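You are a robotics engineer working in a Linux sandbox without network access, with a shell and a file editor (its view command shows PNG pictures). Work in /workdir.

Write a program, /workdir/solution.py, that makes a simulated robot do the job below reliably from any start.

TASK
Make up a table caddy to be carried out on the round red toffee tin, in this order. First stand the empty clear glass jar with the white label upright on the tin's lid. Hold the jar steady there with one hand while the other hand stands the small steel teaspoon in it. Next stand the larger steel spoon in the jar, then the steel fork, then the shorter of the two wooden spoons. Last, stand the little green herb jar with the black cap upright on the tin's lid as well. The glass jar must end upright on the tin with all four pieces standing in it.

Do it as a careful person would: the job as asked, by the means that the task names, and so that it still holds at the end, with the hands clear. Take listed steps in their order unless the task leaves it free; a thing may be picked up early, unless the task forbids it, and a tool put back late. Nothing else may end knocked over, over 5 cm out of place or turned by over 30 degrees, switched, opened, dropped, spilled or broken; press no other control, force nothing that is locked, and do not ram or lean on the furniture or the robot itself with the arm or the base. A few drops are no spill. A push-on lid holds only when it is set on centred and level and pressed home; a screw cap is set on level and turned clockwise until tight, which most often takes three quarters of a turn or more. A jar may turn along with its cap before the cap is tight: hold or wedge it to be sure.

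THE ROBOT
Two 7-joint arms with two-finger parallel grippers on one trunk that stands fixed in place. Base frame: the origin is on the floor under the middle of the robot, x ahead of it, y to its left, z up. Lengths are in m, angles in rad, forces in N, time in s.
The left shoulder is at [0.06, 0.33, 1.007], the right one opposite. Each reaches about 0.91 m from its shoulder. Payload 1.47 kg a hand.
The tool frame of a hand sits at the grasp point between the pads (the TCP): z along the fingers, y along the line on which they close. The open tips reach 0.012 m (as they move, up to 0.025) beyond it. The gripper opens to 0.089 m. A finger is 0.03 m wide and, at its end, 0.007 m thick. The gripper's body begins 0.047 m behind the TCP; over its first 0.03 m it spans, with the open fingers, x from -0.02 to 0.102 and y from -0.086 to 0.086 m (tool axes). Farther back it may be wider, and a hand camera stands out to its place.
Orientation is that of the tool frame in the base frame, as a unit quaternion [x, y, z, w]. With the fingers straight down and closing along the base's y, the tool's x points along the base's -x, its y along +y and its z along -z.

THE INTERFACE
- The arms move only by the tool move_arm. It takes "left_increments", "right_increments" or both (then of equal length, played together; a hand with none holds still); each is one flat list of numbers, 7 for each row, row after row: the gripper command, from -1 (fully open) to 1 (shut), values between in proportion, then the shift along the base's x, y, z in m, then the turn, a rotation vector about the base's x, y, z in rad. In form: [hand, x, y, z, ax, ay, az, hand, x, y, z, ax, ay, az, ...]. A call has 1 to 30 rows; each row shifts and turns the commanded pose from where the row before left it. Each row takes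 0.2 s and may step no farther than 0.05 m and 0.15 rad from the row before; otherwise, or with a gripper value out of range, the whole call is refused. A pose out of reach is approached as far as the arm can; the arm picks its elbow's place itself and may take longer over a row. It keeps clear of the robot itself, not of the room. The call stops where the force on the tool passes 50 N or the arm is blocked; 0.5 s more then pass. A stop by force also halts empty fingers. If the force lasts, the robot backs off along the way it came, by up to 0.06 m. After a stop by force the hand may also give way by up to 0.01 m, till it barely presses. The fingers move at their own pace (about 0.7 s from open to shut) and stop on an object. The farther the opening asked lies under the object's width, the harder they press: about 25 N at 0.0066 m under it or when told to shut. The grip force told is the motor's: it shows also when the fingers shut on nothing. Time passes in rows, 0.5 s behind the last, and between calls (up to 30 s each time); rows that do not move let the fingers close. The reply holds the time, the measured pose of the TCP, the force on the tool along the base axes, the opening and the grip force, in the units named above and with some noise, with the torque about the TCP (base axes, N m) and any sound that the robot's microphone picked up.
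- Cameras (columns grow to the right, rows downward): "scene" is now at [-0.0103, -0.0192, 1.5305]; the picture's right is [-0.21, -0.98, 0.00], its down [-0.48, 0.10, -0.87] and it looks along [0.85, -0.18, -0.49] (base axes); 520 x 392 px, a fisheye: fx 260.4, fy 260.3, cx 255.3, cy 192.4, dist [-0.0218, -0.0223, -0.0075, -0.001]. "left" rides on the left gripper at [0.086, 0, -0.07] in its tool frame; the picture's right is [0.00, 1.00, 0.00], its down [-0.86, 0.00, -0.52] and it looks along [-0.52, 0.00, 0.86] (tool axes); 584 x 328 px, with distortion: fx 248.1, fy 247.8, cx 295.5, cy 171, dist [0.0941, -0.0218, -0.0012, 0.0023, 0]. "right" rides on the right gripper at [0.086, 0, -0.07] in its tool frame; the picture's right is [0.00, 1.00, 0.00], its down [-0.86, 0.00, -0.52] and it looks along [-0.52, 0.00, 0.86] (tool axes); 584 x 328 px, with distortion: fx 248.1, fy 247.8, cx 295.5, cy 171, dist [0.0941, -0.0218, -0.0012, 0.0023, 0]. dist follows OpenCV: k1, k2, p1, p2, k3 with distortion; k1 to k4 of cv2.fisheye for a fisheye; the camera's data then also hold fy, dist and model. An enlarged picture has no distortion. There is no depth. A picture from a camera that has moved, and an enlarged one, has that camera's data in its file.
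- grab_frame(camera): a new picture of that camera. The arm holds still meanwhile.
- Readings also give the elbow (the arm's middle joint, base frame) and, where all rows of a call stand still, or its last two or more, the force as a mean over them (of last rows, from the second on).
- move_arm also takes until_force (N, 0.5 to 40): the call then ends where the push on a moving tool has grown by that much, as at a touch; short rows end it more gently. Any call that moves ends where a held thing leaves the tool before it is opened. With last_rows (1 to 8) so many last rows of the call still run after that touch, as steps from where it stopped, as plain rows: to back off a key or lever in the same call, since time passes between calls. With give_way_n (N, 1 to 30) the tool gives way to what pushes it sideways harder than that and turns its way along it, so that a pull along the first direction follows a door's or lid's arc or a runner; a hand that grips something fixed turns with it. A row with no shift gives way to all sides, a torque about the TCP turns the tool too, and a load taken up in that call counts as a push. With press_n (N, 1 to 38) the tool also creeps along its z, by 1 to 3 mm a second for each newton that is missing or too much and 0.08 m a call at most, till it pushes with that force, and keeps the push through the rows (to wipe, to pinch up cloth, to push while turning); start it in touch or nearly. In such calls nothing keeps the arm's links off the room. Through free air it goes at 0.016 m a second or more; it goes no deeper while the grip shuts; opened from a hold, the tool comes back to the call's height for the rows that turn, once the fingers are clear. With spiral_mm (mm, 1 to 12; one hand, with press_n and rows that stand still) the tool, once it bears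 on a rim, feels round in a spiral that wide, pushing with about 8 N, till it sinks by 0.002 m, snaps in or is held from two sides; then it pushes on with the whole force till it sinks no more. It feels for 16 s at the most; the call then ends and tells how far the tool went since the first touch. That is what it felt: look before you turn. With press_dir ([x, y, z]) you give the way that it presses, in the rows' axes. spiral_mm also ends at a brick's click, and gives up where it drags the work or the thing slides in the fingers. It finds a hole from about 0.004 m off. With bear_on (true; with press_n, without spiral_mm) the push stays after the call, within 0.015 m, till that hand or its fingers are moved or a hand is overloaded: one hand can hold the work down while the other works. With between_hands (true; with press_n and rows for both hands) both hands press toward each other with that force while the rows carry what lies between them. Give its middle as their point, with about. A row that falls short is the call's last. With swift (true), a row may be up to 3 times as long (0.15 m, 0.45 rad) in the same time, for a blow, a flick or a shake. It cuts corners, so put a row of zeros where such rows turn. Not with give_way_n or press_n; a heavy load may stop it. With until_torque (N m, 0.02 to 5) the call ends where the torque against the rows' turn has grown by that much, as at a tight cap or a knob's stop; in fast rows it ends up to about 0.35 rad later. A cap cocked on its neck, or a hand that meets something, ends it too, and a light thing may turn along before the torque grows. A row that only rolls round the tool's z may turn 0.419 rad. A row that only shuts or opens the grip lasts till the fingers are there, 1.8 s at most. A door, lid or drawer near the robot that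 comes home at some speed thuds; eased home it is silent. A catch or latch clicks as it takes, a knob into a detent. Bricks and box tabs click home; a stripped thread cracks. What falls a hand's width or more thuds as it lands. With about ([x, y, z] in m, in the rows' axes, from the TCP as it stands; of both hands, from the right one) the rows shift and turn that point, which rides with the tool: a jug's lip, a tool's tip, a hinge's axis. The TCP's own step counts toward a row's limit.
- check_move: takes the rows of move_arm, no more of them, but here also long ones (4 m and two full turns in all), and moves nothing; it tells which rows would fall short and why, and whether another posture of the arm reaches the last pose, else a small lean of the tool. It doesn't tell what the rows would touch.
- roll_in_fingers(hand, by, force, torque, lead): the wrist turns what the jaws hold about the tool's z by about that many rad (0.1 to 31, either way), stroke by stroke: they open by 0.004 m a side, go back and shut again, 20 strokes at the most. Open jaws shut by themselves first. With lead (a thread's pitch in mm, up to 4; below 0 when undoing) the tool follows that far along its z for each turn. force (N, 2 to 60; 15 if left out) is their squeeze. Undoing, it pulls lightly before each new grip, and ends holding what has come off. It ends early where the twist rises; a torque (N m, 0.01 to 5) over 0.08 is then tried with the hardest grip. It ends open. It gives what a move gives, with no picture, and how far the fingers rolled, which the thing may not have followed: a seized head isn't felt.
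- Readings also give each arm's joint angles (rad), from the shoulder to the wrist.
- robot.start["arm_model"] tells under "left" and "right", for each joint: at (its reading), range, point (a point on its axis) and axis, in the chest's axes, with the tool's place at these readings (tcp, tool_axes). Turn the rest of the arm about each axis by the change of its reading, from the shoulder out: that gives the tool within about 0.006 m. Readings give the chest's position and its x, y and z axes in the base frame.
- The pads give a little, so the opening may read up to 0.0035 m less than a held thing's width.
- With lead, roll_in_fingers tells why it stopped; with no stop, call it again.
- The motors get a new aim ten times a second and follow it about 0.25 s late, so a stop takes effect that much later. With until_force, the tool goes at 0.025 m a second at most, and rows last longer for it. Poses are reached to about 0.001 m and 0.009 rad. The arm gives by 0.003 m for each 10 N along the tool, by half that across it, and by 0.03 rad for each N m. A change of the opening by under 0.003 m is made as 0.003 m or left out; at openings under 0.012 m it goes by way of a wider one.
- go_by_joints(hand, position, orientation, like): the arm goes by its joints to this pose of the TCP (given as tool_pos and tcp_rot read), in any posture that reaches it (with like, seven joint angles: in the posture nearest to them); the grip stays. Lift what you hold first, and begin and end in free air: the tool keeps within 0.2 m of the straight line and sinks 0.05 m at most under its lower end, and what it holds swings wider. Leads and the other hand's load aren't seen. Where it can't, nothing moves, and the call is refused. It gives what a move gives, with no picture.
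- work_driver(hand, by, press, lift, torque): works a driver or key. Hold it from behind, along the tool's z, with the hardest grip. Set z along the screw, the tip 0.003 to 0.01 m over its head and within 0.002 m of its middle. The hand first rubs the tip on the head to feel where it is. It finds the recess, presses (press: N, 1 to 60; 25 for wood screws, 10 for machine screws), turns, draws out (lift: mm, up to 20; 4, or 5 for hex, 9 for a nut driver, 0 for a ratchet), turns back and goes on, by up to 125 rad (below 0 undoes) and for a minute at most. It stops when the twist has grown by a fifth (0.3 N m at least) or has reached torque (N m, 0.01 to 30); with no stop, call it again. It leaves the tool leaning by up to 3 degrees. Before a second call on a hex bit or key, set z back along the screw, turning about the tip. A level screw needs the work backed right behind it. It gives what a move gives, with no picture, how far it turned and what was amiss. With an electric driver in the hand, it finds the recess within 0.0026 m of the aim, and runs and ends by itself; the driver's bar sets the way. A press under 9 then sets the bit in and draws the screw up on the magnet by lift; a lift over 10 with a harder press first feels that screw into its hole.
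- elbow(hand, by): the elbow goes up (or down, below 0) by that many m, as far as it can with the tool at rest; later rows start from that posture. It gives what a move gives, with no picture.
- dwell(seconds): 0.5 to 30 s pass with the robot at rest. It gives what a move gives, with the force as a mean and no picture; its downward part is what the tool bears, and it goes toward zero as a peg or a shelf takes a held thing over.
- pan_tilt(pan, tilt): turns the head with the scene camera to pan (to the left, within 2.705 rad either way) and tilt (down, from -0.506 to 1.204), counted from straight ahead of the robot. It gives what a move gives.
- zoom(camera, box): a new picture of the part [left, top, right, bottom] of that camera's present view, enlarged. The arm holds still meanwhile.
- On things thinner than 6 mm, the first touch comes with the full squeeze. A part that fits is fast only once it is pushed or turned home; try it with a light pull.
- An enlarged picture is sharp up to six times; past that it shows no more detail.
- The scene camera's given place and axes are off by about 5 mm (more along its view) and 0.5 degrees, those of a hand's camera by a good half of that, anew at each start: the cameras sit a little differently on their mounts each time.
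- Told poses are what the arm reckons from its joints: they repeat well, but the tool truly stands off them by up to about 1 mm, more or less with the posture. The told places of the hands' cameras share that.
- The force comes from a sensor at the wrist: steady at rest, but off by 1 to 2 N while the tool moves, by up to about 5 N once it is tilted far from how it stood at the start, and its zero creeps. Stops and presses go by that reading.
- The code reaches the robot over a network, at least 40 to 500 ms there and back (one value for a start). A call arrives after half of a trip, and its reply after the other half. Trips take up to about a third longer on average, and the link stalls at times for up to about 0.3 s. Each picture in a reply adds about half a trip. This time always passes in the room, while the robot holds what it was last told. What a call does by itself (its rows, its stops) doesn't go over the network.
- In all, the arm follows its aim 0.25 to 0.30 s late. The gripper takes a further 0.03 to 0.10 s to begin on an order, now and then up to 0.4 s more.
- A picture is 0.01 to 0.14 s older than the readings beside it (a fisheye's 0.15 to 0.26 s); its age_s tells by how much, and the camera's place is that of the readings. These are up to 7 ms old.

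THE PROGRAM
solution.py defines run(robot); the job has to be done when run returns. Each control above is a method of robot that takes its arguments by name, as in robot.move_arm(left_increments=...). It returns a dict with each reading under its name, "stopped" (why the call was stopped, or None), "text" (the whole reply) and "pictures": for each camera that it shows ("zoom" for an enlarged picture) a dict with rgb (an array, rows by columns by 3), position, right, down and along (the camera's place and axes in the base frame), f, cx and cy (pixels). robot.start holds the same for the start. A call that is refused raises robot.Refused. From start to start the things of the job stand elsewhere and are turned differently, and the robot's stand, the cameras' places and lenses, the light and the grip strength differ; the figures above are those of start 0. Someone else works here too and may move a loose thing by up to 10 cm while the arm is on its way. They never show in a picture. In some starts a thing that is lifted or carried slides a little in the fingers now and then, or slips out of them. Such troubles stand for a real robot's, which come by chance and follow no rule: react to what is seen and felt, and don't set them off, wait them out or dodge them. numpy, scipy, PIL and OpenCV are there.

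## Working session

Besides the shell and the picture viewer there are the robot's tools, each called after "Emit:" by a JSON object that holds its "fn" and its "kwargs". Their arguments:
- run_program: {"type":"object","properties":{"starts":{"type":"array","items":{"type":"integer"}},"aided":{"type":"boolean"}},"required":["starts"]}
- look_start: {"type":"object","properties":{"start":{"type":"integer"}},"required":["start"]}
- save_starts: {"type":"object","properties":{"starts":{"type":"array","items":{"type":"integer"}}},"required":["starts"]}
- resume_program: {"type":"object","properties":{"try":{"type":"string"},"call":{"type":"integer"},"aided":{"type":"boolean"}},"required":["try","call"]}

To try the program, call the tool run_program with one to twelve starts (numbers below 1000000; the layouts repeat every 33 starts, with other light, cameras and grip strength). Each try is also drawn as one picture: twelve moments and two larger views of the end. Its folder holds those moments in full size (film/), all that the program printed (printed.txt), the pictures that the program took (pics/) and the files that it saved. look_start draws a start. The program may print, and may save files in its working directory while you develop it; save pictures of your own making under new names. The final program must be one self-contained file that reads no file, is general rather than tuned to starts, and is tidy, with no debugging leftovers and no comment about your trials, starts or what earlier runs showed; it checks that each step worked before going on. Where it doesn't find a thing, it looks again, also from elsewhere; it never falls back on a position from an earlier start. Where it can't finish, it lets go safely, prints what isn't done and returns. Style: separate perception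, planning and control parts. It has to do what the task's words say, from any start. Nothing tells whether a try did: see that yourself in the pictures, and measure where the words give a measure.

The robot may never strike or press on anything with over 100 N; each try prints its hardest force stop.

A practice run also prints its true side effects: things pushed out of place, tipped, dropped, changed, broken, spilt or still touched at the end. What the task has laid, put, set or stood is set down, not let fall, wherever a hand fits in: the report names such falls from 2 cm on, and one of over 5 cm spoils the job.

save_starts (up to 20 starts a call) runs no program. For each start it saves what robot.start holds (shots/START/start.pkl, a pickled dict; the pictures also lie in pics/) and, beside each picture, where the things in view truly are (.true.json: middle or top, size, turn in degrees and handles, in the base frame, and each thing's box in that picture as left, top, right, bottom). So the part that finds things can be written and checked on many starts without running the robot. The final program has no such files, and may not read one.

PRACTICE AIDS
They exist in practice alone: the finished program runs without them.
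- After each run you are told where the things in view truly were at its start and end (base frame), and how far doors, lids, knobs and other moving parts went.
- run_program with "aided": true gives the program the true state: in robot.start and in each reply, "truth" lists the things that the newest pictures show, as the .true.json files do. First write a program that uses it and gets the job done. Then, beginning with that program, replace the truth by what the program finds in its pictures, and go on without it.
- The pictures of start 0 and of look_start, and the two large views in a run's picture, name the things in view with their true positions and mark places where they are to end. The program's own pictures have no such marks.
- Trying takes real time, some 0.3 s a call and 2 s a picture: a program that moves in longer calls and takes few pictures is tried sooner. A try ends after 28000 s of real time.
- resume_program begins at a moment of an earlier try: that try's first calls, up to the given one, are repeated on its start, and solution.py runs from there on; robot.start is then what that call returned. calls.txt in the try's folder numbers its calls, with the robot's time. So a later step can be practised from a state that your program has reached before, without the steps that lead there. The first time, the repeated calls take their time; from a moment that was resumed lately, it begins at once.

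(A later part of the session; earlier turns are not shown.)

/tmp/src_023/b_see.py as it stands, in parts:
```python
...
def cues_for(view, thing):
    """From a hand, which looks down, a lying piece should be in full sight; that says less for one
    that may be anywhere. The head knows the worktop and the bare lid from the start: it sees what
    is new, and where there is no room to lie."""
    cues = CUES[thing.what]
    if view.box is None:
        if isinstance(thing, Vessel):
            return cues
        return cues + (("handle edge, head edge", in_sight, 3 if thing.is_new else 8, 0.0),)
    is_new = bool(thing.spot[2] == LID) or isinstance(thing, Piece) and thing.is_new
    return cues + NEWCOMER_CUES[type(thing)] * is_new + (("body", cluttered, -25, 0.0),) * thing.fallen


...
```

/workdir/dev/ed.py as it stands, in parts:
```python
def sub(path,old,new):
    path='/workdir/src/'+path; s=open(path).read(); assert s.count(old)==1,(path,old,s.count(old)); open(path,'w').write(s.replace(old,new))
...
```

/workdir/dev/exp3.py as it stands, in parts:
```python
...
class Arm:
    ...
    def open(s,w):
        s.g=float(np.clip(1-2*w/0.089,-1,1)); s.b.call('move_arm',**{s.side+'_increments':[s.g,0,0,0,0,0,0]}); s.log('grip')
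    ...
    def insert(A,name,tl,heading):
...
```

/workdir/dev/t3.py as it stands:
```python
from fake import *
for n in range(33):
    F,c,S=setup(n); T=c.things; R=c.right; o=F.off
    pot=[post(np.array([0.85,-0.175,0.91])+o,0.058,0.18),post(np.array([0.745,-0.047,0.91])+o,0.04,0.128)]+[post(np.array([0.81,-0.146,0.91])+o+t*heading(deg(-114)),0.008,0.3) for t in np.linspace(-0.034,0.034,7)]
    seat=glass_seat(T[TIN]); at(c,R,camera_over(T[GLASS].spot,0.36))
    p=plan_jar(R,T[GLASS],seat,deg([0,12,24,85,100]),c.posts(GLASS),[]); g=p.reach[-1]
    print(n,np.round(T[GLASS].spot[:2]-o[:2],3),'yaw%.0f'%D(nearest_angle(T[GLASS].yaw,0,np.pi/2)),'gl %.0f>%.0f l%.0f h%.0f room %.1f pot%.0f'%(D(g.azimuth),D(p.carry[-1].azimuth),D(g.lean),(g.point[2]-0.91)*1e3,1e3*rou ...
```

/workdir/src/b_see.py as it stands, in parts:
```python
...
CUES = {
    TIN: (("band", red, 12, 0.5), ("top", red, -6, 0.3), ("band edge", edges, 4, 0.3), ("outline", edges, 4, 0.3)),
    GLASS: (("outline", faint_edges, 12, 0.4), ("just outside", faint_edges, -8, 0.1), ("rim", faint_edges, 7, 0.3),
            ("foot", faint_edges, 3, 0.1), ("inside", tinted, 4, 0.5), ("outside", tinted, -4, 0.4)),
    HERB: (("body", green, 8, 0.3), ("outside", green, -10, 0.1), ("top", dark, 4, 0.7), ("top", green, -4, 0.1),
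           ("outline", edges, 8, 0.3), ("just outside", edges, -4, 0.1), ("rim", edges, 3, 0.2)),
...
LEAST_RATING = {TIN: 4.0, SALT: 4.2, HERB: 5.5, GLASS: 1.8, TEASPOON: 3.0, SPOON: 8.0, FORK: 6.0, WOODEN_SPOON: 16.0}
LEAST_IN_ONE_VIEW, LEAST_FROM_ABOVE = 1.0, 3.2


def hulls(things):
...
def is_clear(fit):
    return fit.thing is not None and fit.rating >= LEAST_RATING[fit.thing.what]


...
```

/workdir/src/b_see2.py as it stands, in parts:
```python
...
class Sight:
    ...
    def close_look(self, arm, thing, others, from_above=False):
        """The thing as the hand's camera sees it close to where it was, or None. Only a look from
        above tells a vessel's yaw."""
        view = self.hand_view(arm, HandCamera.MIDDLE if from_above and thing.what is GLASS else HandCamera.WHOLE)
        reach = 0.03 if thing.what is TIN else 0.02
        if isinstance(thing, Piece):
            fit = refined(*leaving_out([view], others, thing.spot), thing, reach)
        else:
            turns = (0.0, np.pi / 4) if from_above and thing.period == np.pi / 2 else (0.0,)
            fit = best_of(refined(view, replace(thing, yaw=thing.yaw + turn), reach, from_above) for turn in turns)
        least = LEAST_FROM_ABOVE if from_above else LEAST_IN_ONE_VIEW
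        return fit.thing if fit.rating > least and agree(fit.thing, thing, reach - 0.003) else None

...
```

```bash
cd /workdir; cat src/e_job.py
```

```text
# ======================================================================================
# The job
# ======================================================================================

STEPS = (GLASS, *KINDS, HERB)
TRIES_A_STEP, MOST_ROUNDS = 14, 55
WIDEST_HANDLE = 0.016     # a flat handle may also roll onto its edge in the fingers, and holds as well so
LOOK_HEIGHT = WORKTOP + 0.36
NEAR_LOOKOUTS = ((0.66, -0.15), (0.52, -0.16), (0.5, 0.22))
FAR_LOOKOUTS = ((0.68, -0.34), (0.48, -0.38), (0.42, -0.12), (0.5, 0.02), (0.48, 0.36))


class Caddy:
    """Each round looks at the worktop afresh and takes the first step that is not done."""

    def __init__(self, robot):
        self.link = Link(robot)
        self.left, self.right = Arm(self.link, "left"), Arm(self.link, "right")
        self.sight = Sight(self.link)
        self.things = {}          # where each thing was last seen, by its shape or kind
        self.seen = set()         # those that were seen in this round
        self.in_jar = []          # the pieces that stand in the jar
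        self.lid_view = None      # the head's view of the lid at the beginning of the round
        self.carried = None       # the piece that was picked up in the last round
        self.signs = set()        # what speaks for its being in the jar
        self.tries = []           # the step of each round
        self.holds = {step: [] for step in STEPS}       # the grips that have been tried
        self.handled = set()      # the jars that the fingers have been at, and that may so have fallen
        self.in_vain = []         # the sightings that have come to nothing since a thing was last in the fingers
        self.slid = set()         # the pieces that have been slid into the open

    # ---------------------------------------------------------------- what is known

    def others(self, what):
        return [thing for other, thing in self.things.items() if other is not what]

    def standing(self, but=None):
        """What has been seen in this round, other than cutlery."""
        return [thing for thing in self.others(but) if not isinstance(thing, Piece) and thing.what in self.seen]

    def posts(self, without=None):
        """All known things but one as obstacles; for a piece, those that stand out over where it lies."""
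        level = self.things[without].spot[2] if isinstance(without, Kind) else WORKTOP
        posts = [entry for thing in self.others(without) for entry in thing.posts() if entry[4] > level]
        return posts + (contents_posts(self.things[GLASS], self.in_jar) if self.in_jar else [])

    def note(self, thing):
        if thing is not None:
            self.things[thing.what] = thing
            self.seen.add(thing.what)

    def note_moved(self, kind):
        """The fingers have had the piece, so the sighting was true, and it may lie somewhere new."""
        self.things[kind] = replace(self.things[kind], is_new=True, is_lost=False)
        self.in_vain.clear()

    def note_lost(self, kind):
        """A whole search has missed the piece. That counts as several tries."""
        self.tries += [kind, kind]
        if kind in self.things:
            self.things[kind] = replace(self.things[kind], is_new=True, is_lost=True)

    def is_done(self, step):
        if isinstance(step, Kind):
            return step in self.in_jar
        if not {TIN, step} <= self.seen or not stands_on(self.things[step], self.things[TIN]):
            return False
        return step is HERB or bool(self.in_jar) or apart(self.things[GLASS].spot, glass_seat(self.things[TIN])) < 0.016

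    def arms_for(self, spot):
        """The arm on that side of the tin, and the other one."""
        middle = self.things[TIN].spot[1] if TIN in self.things else 0.0
        return (self.left, self.right) if spot[1] > middle + 0.04 else (self.right, self.left)

    def planned(self, purpose, planner, arm, *arguments):
        """A plan from where the arm is, or else from its rest posture."""
        plan = planner(arm, *arguments)
        if plan is None and not arm.is_parked:
            arm.park()
            plan = planner(arm, *arguments)
        if plan is None:
            raise NoWay(f"there is no way to {purpose}")
        return plan

    # ---------------------------------------------------------------- looking

    def survey(self):
        """Take stock with the head while both hands are out of the way."""
        self.sight.scan()
        self.seen, last_lid_view = set(), self.lid_view
        self.make_out(TIN)
        if not self.find(TIN):
            raise Setback("the toffee tin is not to be seen")
        self.clear_hands()
        self.note(find_rim(self.sight.head_views[0]))
        self.lid_view = self.sight.look_at_lid(self.things[TIN])
        for shape in (SALT, HERB, GLASS):
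            self.make_out(shape, fallen=shape is HERB and shape in self.handled)
        carried, self.carried = self.carried, None
        if carried and newly_in_jar(self.lid_view.against(last_lid_view), carried, self.things[GLASS]) > 0.42:
            self.add_sign(carried, "shows in the jar")

    def make_out(self, shape, fallen=False):
        """Note a vessel if this round's pictures show it. If it has not moved, its place is known better already."""
        known, vessel = self.things.get(shape), self.sight.vessel(shape, self.standing(shape), fallen, self.in_vain)
        self.note(known if known and vessel and agree(known, vessel, 0.005) else vessel)

    def add_sign(self, kind, sign):
        """A piece counts as standing in the jar once two things speak for it."""
        self.signs.add(sign)
        if len(self.signs) >= 2:
            self.in_jar.append(kind)
            self.things.pop(kind, None)
            self.signs = set()

    def go_over(self, arm, spot, height):
        """Bring the hand's camera to over a spot, with the other hand out of the way."""
        (self.left if arm is self.right else self.right).park()
        arm.set_opening(FULL_OPENING)
        arm.go(*self.planned("look from above", plan_look, arm, spot, height, self.posts()).reach)

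    def look_from(self, lookouts):
        """Tells whether any of them was in reach."""
        count = len(self.sight.hand_views)
        for spot in lookouts:
            arm, _ = self.arms_for(spot)
            with suppress(NoWay):
                self.go_over(arm, spot, LOOK_HEIGHT)
                self.sight.look_with(arm)
        return len(self.sight.hand_views) > count

    def make_out_pieces(self, wanted, anywhere):
        """Note the pieces that this round's pictures show; the wanted one only after a look from above it."""
        lying, vessels = {kind: self.things.get(kind) for kind in KINDS if kind not in self.in_jar}, self.standing()
        for _ in range(3):
            fits = self.sight.pieces(wanted, lying, vessels, anywhere, self.in_vain)
            rating, piece = fits.get(wanted, best_of([]))
            if rating < 0.0 or self.sight.has_been_over(piece.spot) or not self.look_from([piece.spot]):
                break
        for fit in fits.values():
            if self.sight.bears_out(fit, vessels):
                self.note(fit.thing)

    def find(self, what):
        """Look with the hands' cameras: where the thing was last seen, then from ever more lookouts.
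        The more sightings have come to nothing, the more widely it looks before it believes another."""
        last = [self.things[what].spot] if what in self.things else []
        doubts = min(sum(thing.what is what for thing in self.in_vain), 2)
        for stage, lookouts in enumerate((last, NEAR_LOOKOUTS, FAR_LOOKOUTS)):
            if what in self.seen or not len(lookouts):
                continue
            self.look_from(lookouts)
            if stage < doubts:
                continue
            if isinstance(what, Shape):
                self.make_out(what, fallen=what in self.handled)
            if isinstance(what, Kind) or not any(kind in self.things for kind in KINDS):
                self.make_out_pieces(what, anywhere=stage > 0)
        return what in self.seen

    def look_closely(self, arm, what, from_above=False):
        """The thing as the hand's camera sees it now, close to where it was."""
        thing = self.sight.close_look(arm, self.things[what], self.standing(what), from_above)
        if thing is None:
            raise Setback(f"the {what.name} is not where it was seen")
        return thing

    def look_down_on(self, arm, shape):
        jar = self.things[shape]
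        self.go_over(arm, jar.spot, max(jar.hull()[:, 2].max() + 0.2, LOOK_HEIGHT))
        self.note(self.look_closely(arm, shape, from_above=True))

    def check_tin(self, *arms):
        """An arm may hide the tin from the head, so its own camera looks too."""
        tin = self.things[TIN]
        views = [self.sight.close_up(tin.on_axis(0.1), 0.17), *map(self.sight.hand_view, arms)]
        if any(has_moved(view, tin) for view in views):
            raise Setback("the tin has moved")

    def check_glass(self, within):
        """Follow the jar on the lid if it has shifted by no more than that."""
        known = self.things[GLASS]
        before, now = refined(self.lid_view, known).thing, self.sight.on_lid_now(known, (self.left, self.right))
        shift = np.inf if now is None else min(apart(now.spot, known.spot), apart(now.spot, before.spot))
        if shift > within:
            raise Setback("the glass jar has moved")
        if shift > 0.007:
            self.note(now)

    def align_head(self):
        """Let a hand see the tin too, and take its word for where that is."""
        tin = self.things[TIN]
        self.go_over(self.right, tin.spot, LOOK_HEIGHT)
        truly = self.look_closely(self.right, TIN)
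        self.right.park()
        self.check_tin()
        self.sight.align_head(tin.on_axis(TIN.height), truly.on_axis(TIN.height))
        self.note(truly)

    # ---------------------------------------------------------------- the jars

    def correction(self, arm, shape):
        """How far a last look on the way in moves the grip. The glass jar all but fills the jaws, and
        its place is known better from above, so for it that look only tells whether it is still there."""
        shift = self.look_closely(arm, shape).spot - self.things[shape].spot
        return shift * (shape is not GLASS)

    def grip_jar(self, arm, shape, seat, facings):
        """Take hold of the jar. Gives the way on, to over its seat."""
        self.in_vain.append(self.things[shape])
        if self.things[shape].period:
            self.look_down_on(arm, shape)
            self.in_vain.pop()
        plan = self.planned(f"the {shape.name}", plan_jar, arm, self.things[shape], seat, facings,
                            self.posts(shape), self.holds[shape])
        high, hover, grip = plan.reach
        self.holds[shape].append(grip)
        self.handled.add(shape)
        arm.set_opening(jar_opening(shape))
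        arm.go(high)
        arm.clear_height = high.point[2]
        arm.creep(hover)
        shift = self.correction(arm, shape)
        arm.way_out = hover.point - grip.point
        arm.creep(hover.moved(shift), grip.moved(shift))
        self.in_vain.append(self.things[shape])
        arm.take(2 * shape.top_radius - 0.004, 2 * shape.radius + 0.004, shape.name)
        arm.way_out = None
        self.in_vain.clear()
        self.holds[shape].pop()
        return [arm.pose.moved(0.015 * UP), plan.carry[0].moved(shift), *plan.carry[1:]]

    def stand_jar(self, arm, shape, seat, facings):
        """Bring the jar to over its seat and lower it till it meets the lid."""
        way = self.grip_jar(arm, shape, seat, facings)
        arm.go(*way[:-2], step=0.022)
        arm.way_out = -0.07 * heading(way[-1].azimuth) if shape is HERB else None
        arm.go(*way[-2:], step=0.022)
        self.check_tin(arm)
        if not arm.feel(arm.pose.moved(-(CARRY_GAP + 0.012) * UP), force=4.0):
            raise Setback(f"the {shape.name} did not meet the lid")
        arm.let_go()
        arm.clear_height = LID + shape.height + 0.045
        self.things[shape] = Vessel(shape, seat, self.things[shape].yaw + arm.pose.azimuth - way[0].azimuth)

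    def stand_glass(self):
        arm, _ = self.arms_for(self.things[GLASS].spot)
        self.stand_jar(arm, GLASS, glass_seat(self.things[TIN]), -arm.sign * deg([0, 12, 24, 85, 100]))

    def stand_herb(self):
        arm, _ = self.arms_for(self.things[HERB].spot)
        glass = self.things[GLASS]
        seat = herb_seat(self.things[TIN], glass, arm.sign)
        self.stand_jar(arm, HERB, seat, azimuth_of(glass.spot - seat) + deg([0, 15, -15]))

    # ---------------------------------------------------------------- the cutlery

    def steady_glass(self, arm):
        high, back, grip = self.planned("steady the glass jar", plan_steadying, arm, self.things[GLASS]).reach
        arm.go(high)
        arm.raise_elbow()
        arm.go(back)
        self.sight.look_at_lid(self.things[TIN])
        self.check_glass(0.007)
        arm.way_out = -0.09 * heading(grip.azimuth)
        arm.creep(grip)
        arm.take(2 * GLASS.radius - 0.005, 2 * GLASS.radius + 0.004, GLASS.name)

    def hover_over(self, arm, kind, plan):
        """Go to over the piece, look at it once more, and give the hover and grip poses for it."""
        self.holds[kind].append(plan.pinch)
        arm.set_opening(PINCH_OPENING)
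        arm.go(plan.reach[0])
        arm.creep(plan.reach[1])
        self.note(self.look_closely(arm, kind))
        return plan.pinch.reach(self.things[kind], arm.pose.azimuth)

    def pinch_piece(self, arm, kind, plan):
        hover, grip = self.hover_over(arm, kind, plan)
        arm.feel(hover, grip.moved(-0.006 * UP))
        if arm.pose.point[2] > grip.point[2] + 0.01:
            raise Setback(f"the fingers did not get down beside the {kind.name}")
        arm.take(EMPTY_GAP, WIDEST_HANDLE, f"{kind.name}'s handle")
        self.note_moved(kind)

    def press_on_piece(self, arm, kind, plan):
        hover, press = self.hover_over(arm, kind, plan)
        arm.set_opening(0.0)
        if not arm.feel(hover, press.moved(-0.004 * UP)) or arm.pose.point[2] > press.point[2] + 0.022:
            raise Setback(f"the finger did not come down on the {kind.name}")
        self.note_moved(kind)

    def slide_into_the_open(self, arm, kind):
        is_free = self.sight.open_worktop(self.standing())
        plan = self.planned(f"the {kind.name}", plan_slide, arm, self.things[kind], self.posts(kind), is_free,
                            self.holds[kind])
        shift = plan.carry[0].point - plan.reach[-1].point
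        if plan.pinch.is_press:
            self.press_on_piece(arm, kind, plan)
            arm.move(arm.pose.moved(shift), step=0.008, press_n=4.0)
        else:
            self.pinch_piece(arm, kind, plan)
            arm.feel(arm.pose.moved(0.002 * UP), arm.pose.moved(0.002 * UP + shift), force=6.0)

    def pick_up_piece(self, arm, kind, plan):
        """Pinch the piece and bring it to beside the tin. Gives its middle line in the tool frame."""
        self.pinch_piece(arm, kind, plan)
        self.carried, self.signs = kind, set()
        arm.go(arm.pose.moved(0.015 * UP), arm.pose.at(plan.carry[0].point[2]), step=0.02)
        arm.go(*plan.carry[1:3])
        return plan.pinch.held_spine(self.things[kind])

    def fetch_teaspoon(self, arm, other, plan):
        """The other hand takes hold of the jar first, unless it would be in the way of the pinch."""
        self.look_down_on(other, GLASS)
        other.park()
        if apart(plan.reach[-1].point, self.things[GLASS].spot) > 0.13:
            self.steady_glass(other)
        spine = self.pick_up_piece(arm, TEASPOON, plan)
        if not other.trail:
            self.steady_glass(other)
        return spine

    def look_at_glass(self, other):
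        """A new view of the lid. The jar should be about where it was, unless the other hand holds it."""
        view = self.sight.look_at_lid(self.things[TIN])
        if not other.trail:
            self.check_glass(0.025)
        return view

    def bring_to_mouth(self, arm, other, kind, azimuth, spine):
        """Raise the piece and put its foot into the jar's mouth, in one move. Gives its middle line
        as the head then sees it in the fingers."""
        before = self.look_at_glass(other)
        arm.go(*way_into_mouth(self.things[GLASS], azimuth, spine), step=0.044, turn=0.14)
        rating, spine = fit_held(self.look_at_glass(other).against(before), arm.pose, kind, spine)
        if rating < 0.4:
            raise Setback(f"the {kind.name} is not to be seen in the fingers")
        if np.linalg.norm(spine[0, :2]) < GLASS.height - 0.025:
            raise Setback(f"the {kind.name} is held too short to reach the jar's floor")
        if apart(arm.pose.to_base(spine[0]), self.things[GLASS].spot) > 0.034:
            raise Setback(f"the {kind.name} has missed the jar's mouth")
        return spine

    def lower_into_jar(self, arm, kind, spine):
        """Feel down to the jar's floor, at another place if something is in the way. The hand does
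        not fit into the jar, so it is enough if the foot is near the floor when the fingers meet the rim."""
        azimuth = arm.pose.azimuth
        arm.way_out = -0.05 * heading(azimuth) + 0.02 * UP
        for is_retry, (mouth, *way) in enumerate(ways_to_floor(self.things[GLASS], azimuth, spine)):
            if is_retry:
                arm.go(mouth, step=0.015)
            arm.feel(*way)
            is_at_rim = arm.pose.point[2] < LID + GLASS.height + 0.028
            if arm.pose.to_base(spine[0])[2] < LID + (0.042 if is_at_rim else 0.03):
                return
        raise Setback(f"the {kind.name} did not go down to the jar's floor")

    def stand_piece(self, kind):
        self.in_vain.append(self.things[kind])
        arm, other = self.arms_for(self.things[kind].spot)
        other.park()
        if kind is TEASPOON:
            arm.park()
        try:
            plan = self.planned(f"the {kind.name}", plan_piece, arm, self.things[kind], self.things[GLASS],
                                self.posts(kind), 0.001 if kind in self.slid else 0.005, self.holds[kind])
        except NoWay:
            self.slid.add(kind)
            self.slide_into_the_open(arm, kind)
            return
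        spine = self.fetch_teaspoon(arm, other, plan) if kind is TEASPOON else self.pick_up_piece(arm, kind, plan)
        spine = self.bring_to_mouth(arm, other, kind, plan.carry[-1].azimuth, spine)
        try:
            self.lower_into_jar(arm, kind, spine)
            arm.let_go()
        finally:
            if not arm.trail:
                self.add_sign(kind, "left the fingers at the jar")

    # ---------------------------------------------------------------- the whole

    def clear_hands(self):
        """The hand that steadies the jar lets go last."""
        for arm in sorted((self.left, self.right), key=lambda arm: len(arm.trail) == 1):
            arm.park()

    def take_step(self, step):
        if isinstance(step, Kind) and not self.find(step):
            self.add_sign(step, "lies nowhere")
            if not self.is_done(step):
                self.note_lost(step)
                raise Setback(f"the {step.name} is not to be seen")
        elif isinstance(step, Kind):
            self.stand_piece(step)
        elif step not in self.seen:
            raise Setback(f"the {step.name} is not to be seen")
        elif step is GLASS:
            self.stand_glass()
        else:
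            self.stand_herb()

    def play_round(self):
        """Tells whether there is more to be done, and hope of doing it."""
        self.clear_hands()
        self.survey()
        if self.sight.head_error is None:
            self.align_head()
            return True
        self.find(GLASS)
        self.find(HERB)
        step = next((step for step in STEPS if not self.is_done(step)), None)
        upset = step is GLASS and GLASS in self.seen and self.in_jar
        if step is None or upset or self.tries.count(step) >= TRIES_A_STEP:
            return False
        self.tries.append(step)
        self.take_step(step)
        return True

    def make(self):
        self.sight.turn_head()
        for _ in range(MOST_ROUNDS):
            try:
                if not self.play_round():
                    break
            except Setback as setback:
                print(f"Setback: {setback}.")
            except (ValueError, cv2.error) as error:
                print(f"A picture could not be made out: {error}.")
        with suppress(Setback):
            self.clear_hands()
        undone = [step.name for step in STEPS if not self.is_done(step)]
        print(f"Not in place: {', '.join(undone)}." if undone else "The caddy is made up.")


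def run(robot):
    Caddy(robot).make()
```

```bash
cd /workdir; sed -n 255,280p src/b_see.py; cat /tmp/t3.py; cat dev/build.sh
```

```text
    WOODEN_SPOON: (("handle edge", edges, 8, 0.3), ("head edge", edges, 8, 0.3), ("head", tan, 12, 0.5),
                   ("handle", tan, 12, 0.5), ("by the handle", tan, -12, 0.2), ("by the head", tan, -12, 0.2))}
NEWCOMER_CUES = {
    Vessel: (("inside", changed, 9, 0.25), ("just outside", changed, -6, 0.3), ("outside", changed, -3, 0.3)),
    Piece: (("handle", changed, 10, 0.55), ("head", changed, 14, 0.65))}
LOST_CUES = (*NEWCOMER_CUES[Piece], ("past the end", changed, -5, 0.3), ("past the foot", changed, -5, 0.3))


def cues_for(view, thing):
    """From a hand, which looks down, a lying piece should be in full sight; that says less for one
    that may be anywhere. The head knows the worktop and the bare lid from the start: it sees what
    is new, and where there is no room to lie. For a lost piece that counts more than clear surroundings."""
    cues, is_lost = CUES[thing.what], isinstance(thing, Piece) and thing.is_lost
    if is_lost:
        cues = tuple((parts, layer, max(weight, weight / 3), level) for parts, layer, weight, level in cues)
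    if view.box is None:
        if isinstance(thing, Vessel):
            return cues
        return cues + (("handle edge, head edge", in_sight, 3 if thing.is_new else 8, 0.0),)
    is_new = bool(thing.spot[2] == LID) or isinstance(thing, Piece) and thing.is_new
    return (cues + NEWCOMER_CUES[type(thing)] * is_new + LOST_CUES * is_lost
            + (("body", cluttered, -25, 0.0),) * thing.fallen)


# ======================================================================================
# Perception: finding the things
import sys; sys.path.insert(0,'/workdir/dev'); sys.path.insert(0,'/tmp')
from s1007 import *
import data
C=HandCamera(); ims=[]
for r in data.records('029_start1007'):
    if r['cam']!='left' or r['n']>30: continue
    v=C.view(data.pic(r),*data.tool(r),True)
prior=Piece(SPOON,P(0.477,0.281),deg(151.5),True,True)
for nm,p in (('lost',prior),('new',replace(prior,is_lost=False)),('head',replace(prior,spot=P(0.469,0.274),yaw=deg(148)))):
    f=refined(*leaving_out([v],ves,p.spot),p,0.02); print(nm,'%.1f'%f.rating,tx(f.thing),explain(v,f.thing))
    f2=refined(*leaving_out([v],ves+[fork],p.spot),p,0.02); print('   fork masked %.1f'%f2.rating,tx(f2.thing))
    ims.append(data.crop(v,[f.thing,true],0.13,600,true.spot))
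cv2.imwrite('/workdir/dev/v.png',np.hstack(ims[:2])[...,::-1])
#!/bin/bash
cd /workdir
see=$(ls src/b_*.py)
case $1 in
 aid) cat src/a_head.py $see dev/aid.py src/c_plan.py src/d_control.py src/e_job.py dev/logger.py > solution.py;;
 exp) cat src/a_head.py $see dev/aid.py src/c_plan.py src/d_control.py src/e_job.py $2 dev/logger.py > solution.py;;
 real) cat src/a_head.py $see src/c_plan.py src/d_control.py src/e_job.py $2 dev/logger.py > solution.py;;
 log) cat src/a_head.py $see src/c_plan.py src/d_control.py src/e_job.py dev/logger.py > solution.py;;
 final) cat src/a_head.py $see src/c_plan.py src/d_control.py src/e_job.py > solution.py;;
esac
python3 -m py_compile solution.py && cp solution.py dev/sol.py
```

```bash
cd /workdir/dev; cat > /tmp/e.py <<'EOF'
import sys; sys.path.insert(0,'/workdir/dev')
from ed import *
sub('b_see.py','''def cues_for(view, thing):''','''def is_lost(thing):
    return isinstance(thing, Piece) and thing.is_lost


def cues_for(view, thing):''')
sub('b_see.py','''    cues, is_lost = CUES[thing.what], isinstance(thing, Piece) and thing.is_lost
    if is_lost:
''','''    cues = CUES[thing.what]
    if is_lost(thing):
''')
sub('b_see.py','LOST_CUES * is_lost\n','LOST_CUES * is_lost(thing)\n')
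sub('b_see.py','''LEAST_IN_ONE_VIEW, LEAST_FROM_ABOVE = 1.0, 3.2
''','''LEAST_IN_ONE_VIEW, LEAST_FROM_ABOVE = 1.0, 3.2
LEAST_IF_LOST, LEAST_IF_PARTLY_HIDDEN = 7.0, -4.0
''')
sub('b_see.py','''    return fit.thing is not None and fit.rating >= LEAST_RATING[fit.thing.what]
''','''    """The cues for a lost piece are more lenient, so more is asked of its rating."""
    return fit.thing is not None and fit.rating >= max(LEAST_RATING[fit.thing.what], LEAST_IF_LOST * is_lost(fit.thing))


def least_in_one_view(thing):
    return LEAST_IF_PARTLY_HIDDEN if is_lost(thing) else LEAST_IN_ONE_VIEW
''')
sub('b_see2.py','''        least = LEAST_FROM_ABOVE if from_above else LEAST_IN_ONE_VIEW
''','''        least = LEAST_FROM_ABOVE if from_above else least_in_one_view(thing)
''')
EOF
python3 /tmp/e.py; ./build.sh final; cd ..; awk 'length>120{print FILENAME": "FNR}' solution.py; python3 -m pyflakes solution.py 2>&1 | head; grep -n "is_lost" solution.py; python3 /tmp/t3.py
```

```text
python3.13: No module named pyflakes
253:    is_lost: bool = False     # whether a search has missed it, so that it may lie against or across other things
587:def is_lost(thing):
588:    return isinstance(thing, Piece) and thing.is_lost
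596:    if is_lost(thing):
603:    return (cues + NEWCOMER_CUES[type(thing)] * is_new + LOST_CUES * is_lost(thing)
762:    return fit.thing is not None and fit.rating >= max(LEAST_RATING[fit.thing.what], LEAST_IF_LOST * is_lost(fit.thing))
766:    return LEAST_IF_PARTLY_HIDDEN if is_lost(thing) else LEAST_IN_ONE_VIEW
788:        fits.append(confirmed(leaving_out(views, others, last.spot), replace(last, is_new=False, is_lost=False)))
1746:        self.things[kind] = replace(self.things[kind], is_new=True, is_lost=False)
1753:            self.things[kind] = replace(self.things[kind], is_new=True, is_lost=True)
lost -0.1 spoon(0.464 0.286 0.91|153) handle edge/faint -1.7; head edge/faint -0.4; head/busy -0.5; head edge, nec/faint -0.6; by the handle/odd -0.2; by the handle/faint 1.1; past the end/busy -0.3; past the foot/busy -0.6; round/busy -0.3; round/faint 0.4; handle edge, h/in_si 3.0
   fork masked -0.5 spoon(0.464 0.286 0.91|153)
new 0.2 spoon(0.464 0.286 0.91|153) handle edge/faint -1.7; head edge/faint -0.4; head/busy -0.3; head edge, nec/faint -0.9; by the handle/odd -0.6; by the handle/faint 3.3; past the end/busy -1.0; past the foot/busy -1.8; round/busy -0.8; round/faint 1.3; handle edge, h/in_si 3.0
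   fork masked -0.8 spoon(0.464 0.286 0.91|153)
head -0.1 spoon(0.464 0.286 0.91|153) handle edge/faint -1.7; head edge/faint -0.4; head/busy -0.5; head edge, nec/faint -0.6; by the handle/odd -0.2; by the handle/faint 1.1; past the end/busy -0.3; past the foot/busy -0.6; round/busy -0.3; round/faint 0.4; handle edge, h/in_si 3.0
   fork masked -0.5 spoon(0.464 0.286 0.91|153)
```

```bash
cd /workdir; cat > /tmp/chk.py <<'EOF'
import ast,builtins,re,collections
src=open('/workdir/solution.py').read(); t=ast.parse(src)
defs=set()
for n in ast.walk(t):
    if isinstance(n,(ast.FunctionDef,ast.ClassDef)): defs.add(n.name)
    if isinstance(n,ast.Name) and isinstance(n.ctx,ast.Store): defs.add(n.id)
    if isinstance(n,ast.arg): defs.add(n.arg)
    if isinstance(n,ast.alias): defs.add((n.asname or n.name).split('.')[0])
    if isinstance(n,ast.ExceptHandler) and n.name: defs.add(n.name)
used=collections.Counter(n.id for n in ast.walk(t) if isinstance(n,ast.Name) and isinstance(n.ctx,ast.Load))
used.update(n.attr for n in ast.walk(t) if isinstance(n,ast.Attribute))
print('undefined',[n.id for n in ast.walk(t) if isinstance(n,ast.Name) and isinstance(n.ctx,ast.Load) and n.id not in defs and not hasattr(builtins,n.id)])
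top=[n.name for n in ast.walk(t) if isinstance(n,(ast.FunctionDef,ast.ClassDef))]+[x.id for n in t.body if isinstance(n,ast.Assign) for tt in n.targets for x in ast.walk(tt) if isinstance(x,ast.Name)]
print('unused',[d for d in top if used[d]==0 and not d.startswith('__')])
print('open/IO',re.findall(r'\bopen\(|imread|pickle|truth|imwrite',src))
EOF
python3 /tmp/chk.py; python3 -c "import solution; print('ok')"; head -20 dev/fake.py
```

```text
undefined []
unused []
open/IO []
ok
"""kinematic stand-in for the robot: checks planning on all layouts offline"""
import sys,time
from common import *
import sol
from sol import *
from data import true
class Fake:
    class Refused(Exception): pass
    def __init__(s,n):
        s.start=start(n); s.T=truth(n)
        salt=np.array(s.T['short wooden spoon']['centre'])-[0.39,0.2,0.916]; s.off=salt
        s.T['salt canister']={'name':'salt canister','centre':(np.array([0.678,-0.062,0.981])+salt).tolist(),'yaw':0,'foot_top_z':[0.91,1.05]}
        s.start['truth']=list(s.T.values())
def setup(n):
    F=Fake(n); c=Caddy(F); S=c.sight
    for a in (c.left,c.right): a.pose=a.rest; c.link.readings[a.side+'_joint angles']=a.rest_joints
    c.things={w:true(dict(T=F.T),w) for w in (TIN,SALT,*STEPS)}
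    def is_free(P):
        x,y=(P-F.off)[:,:2].T; return (x>0.37)&(y>-0.215)&(y<0.45)&(x<np.where(y<-0.12,0.76,0.57))
    c.things[Rim.what]=Rim(np.array([0.6,-0.242+F.off[1],0.91]))
```

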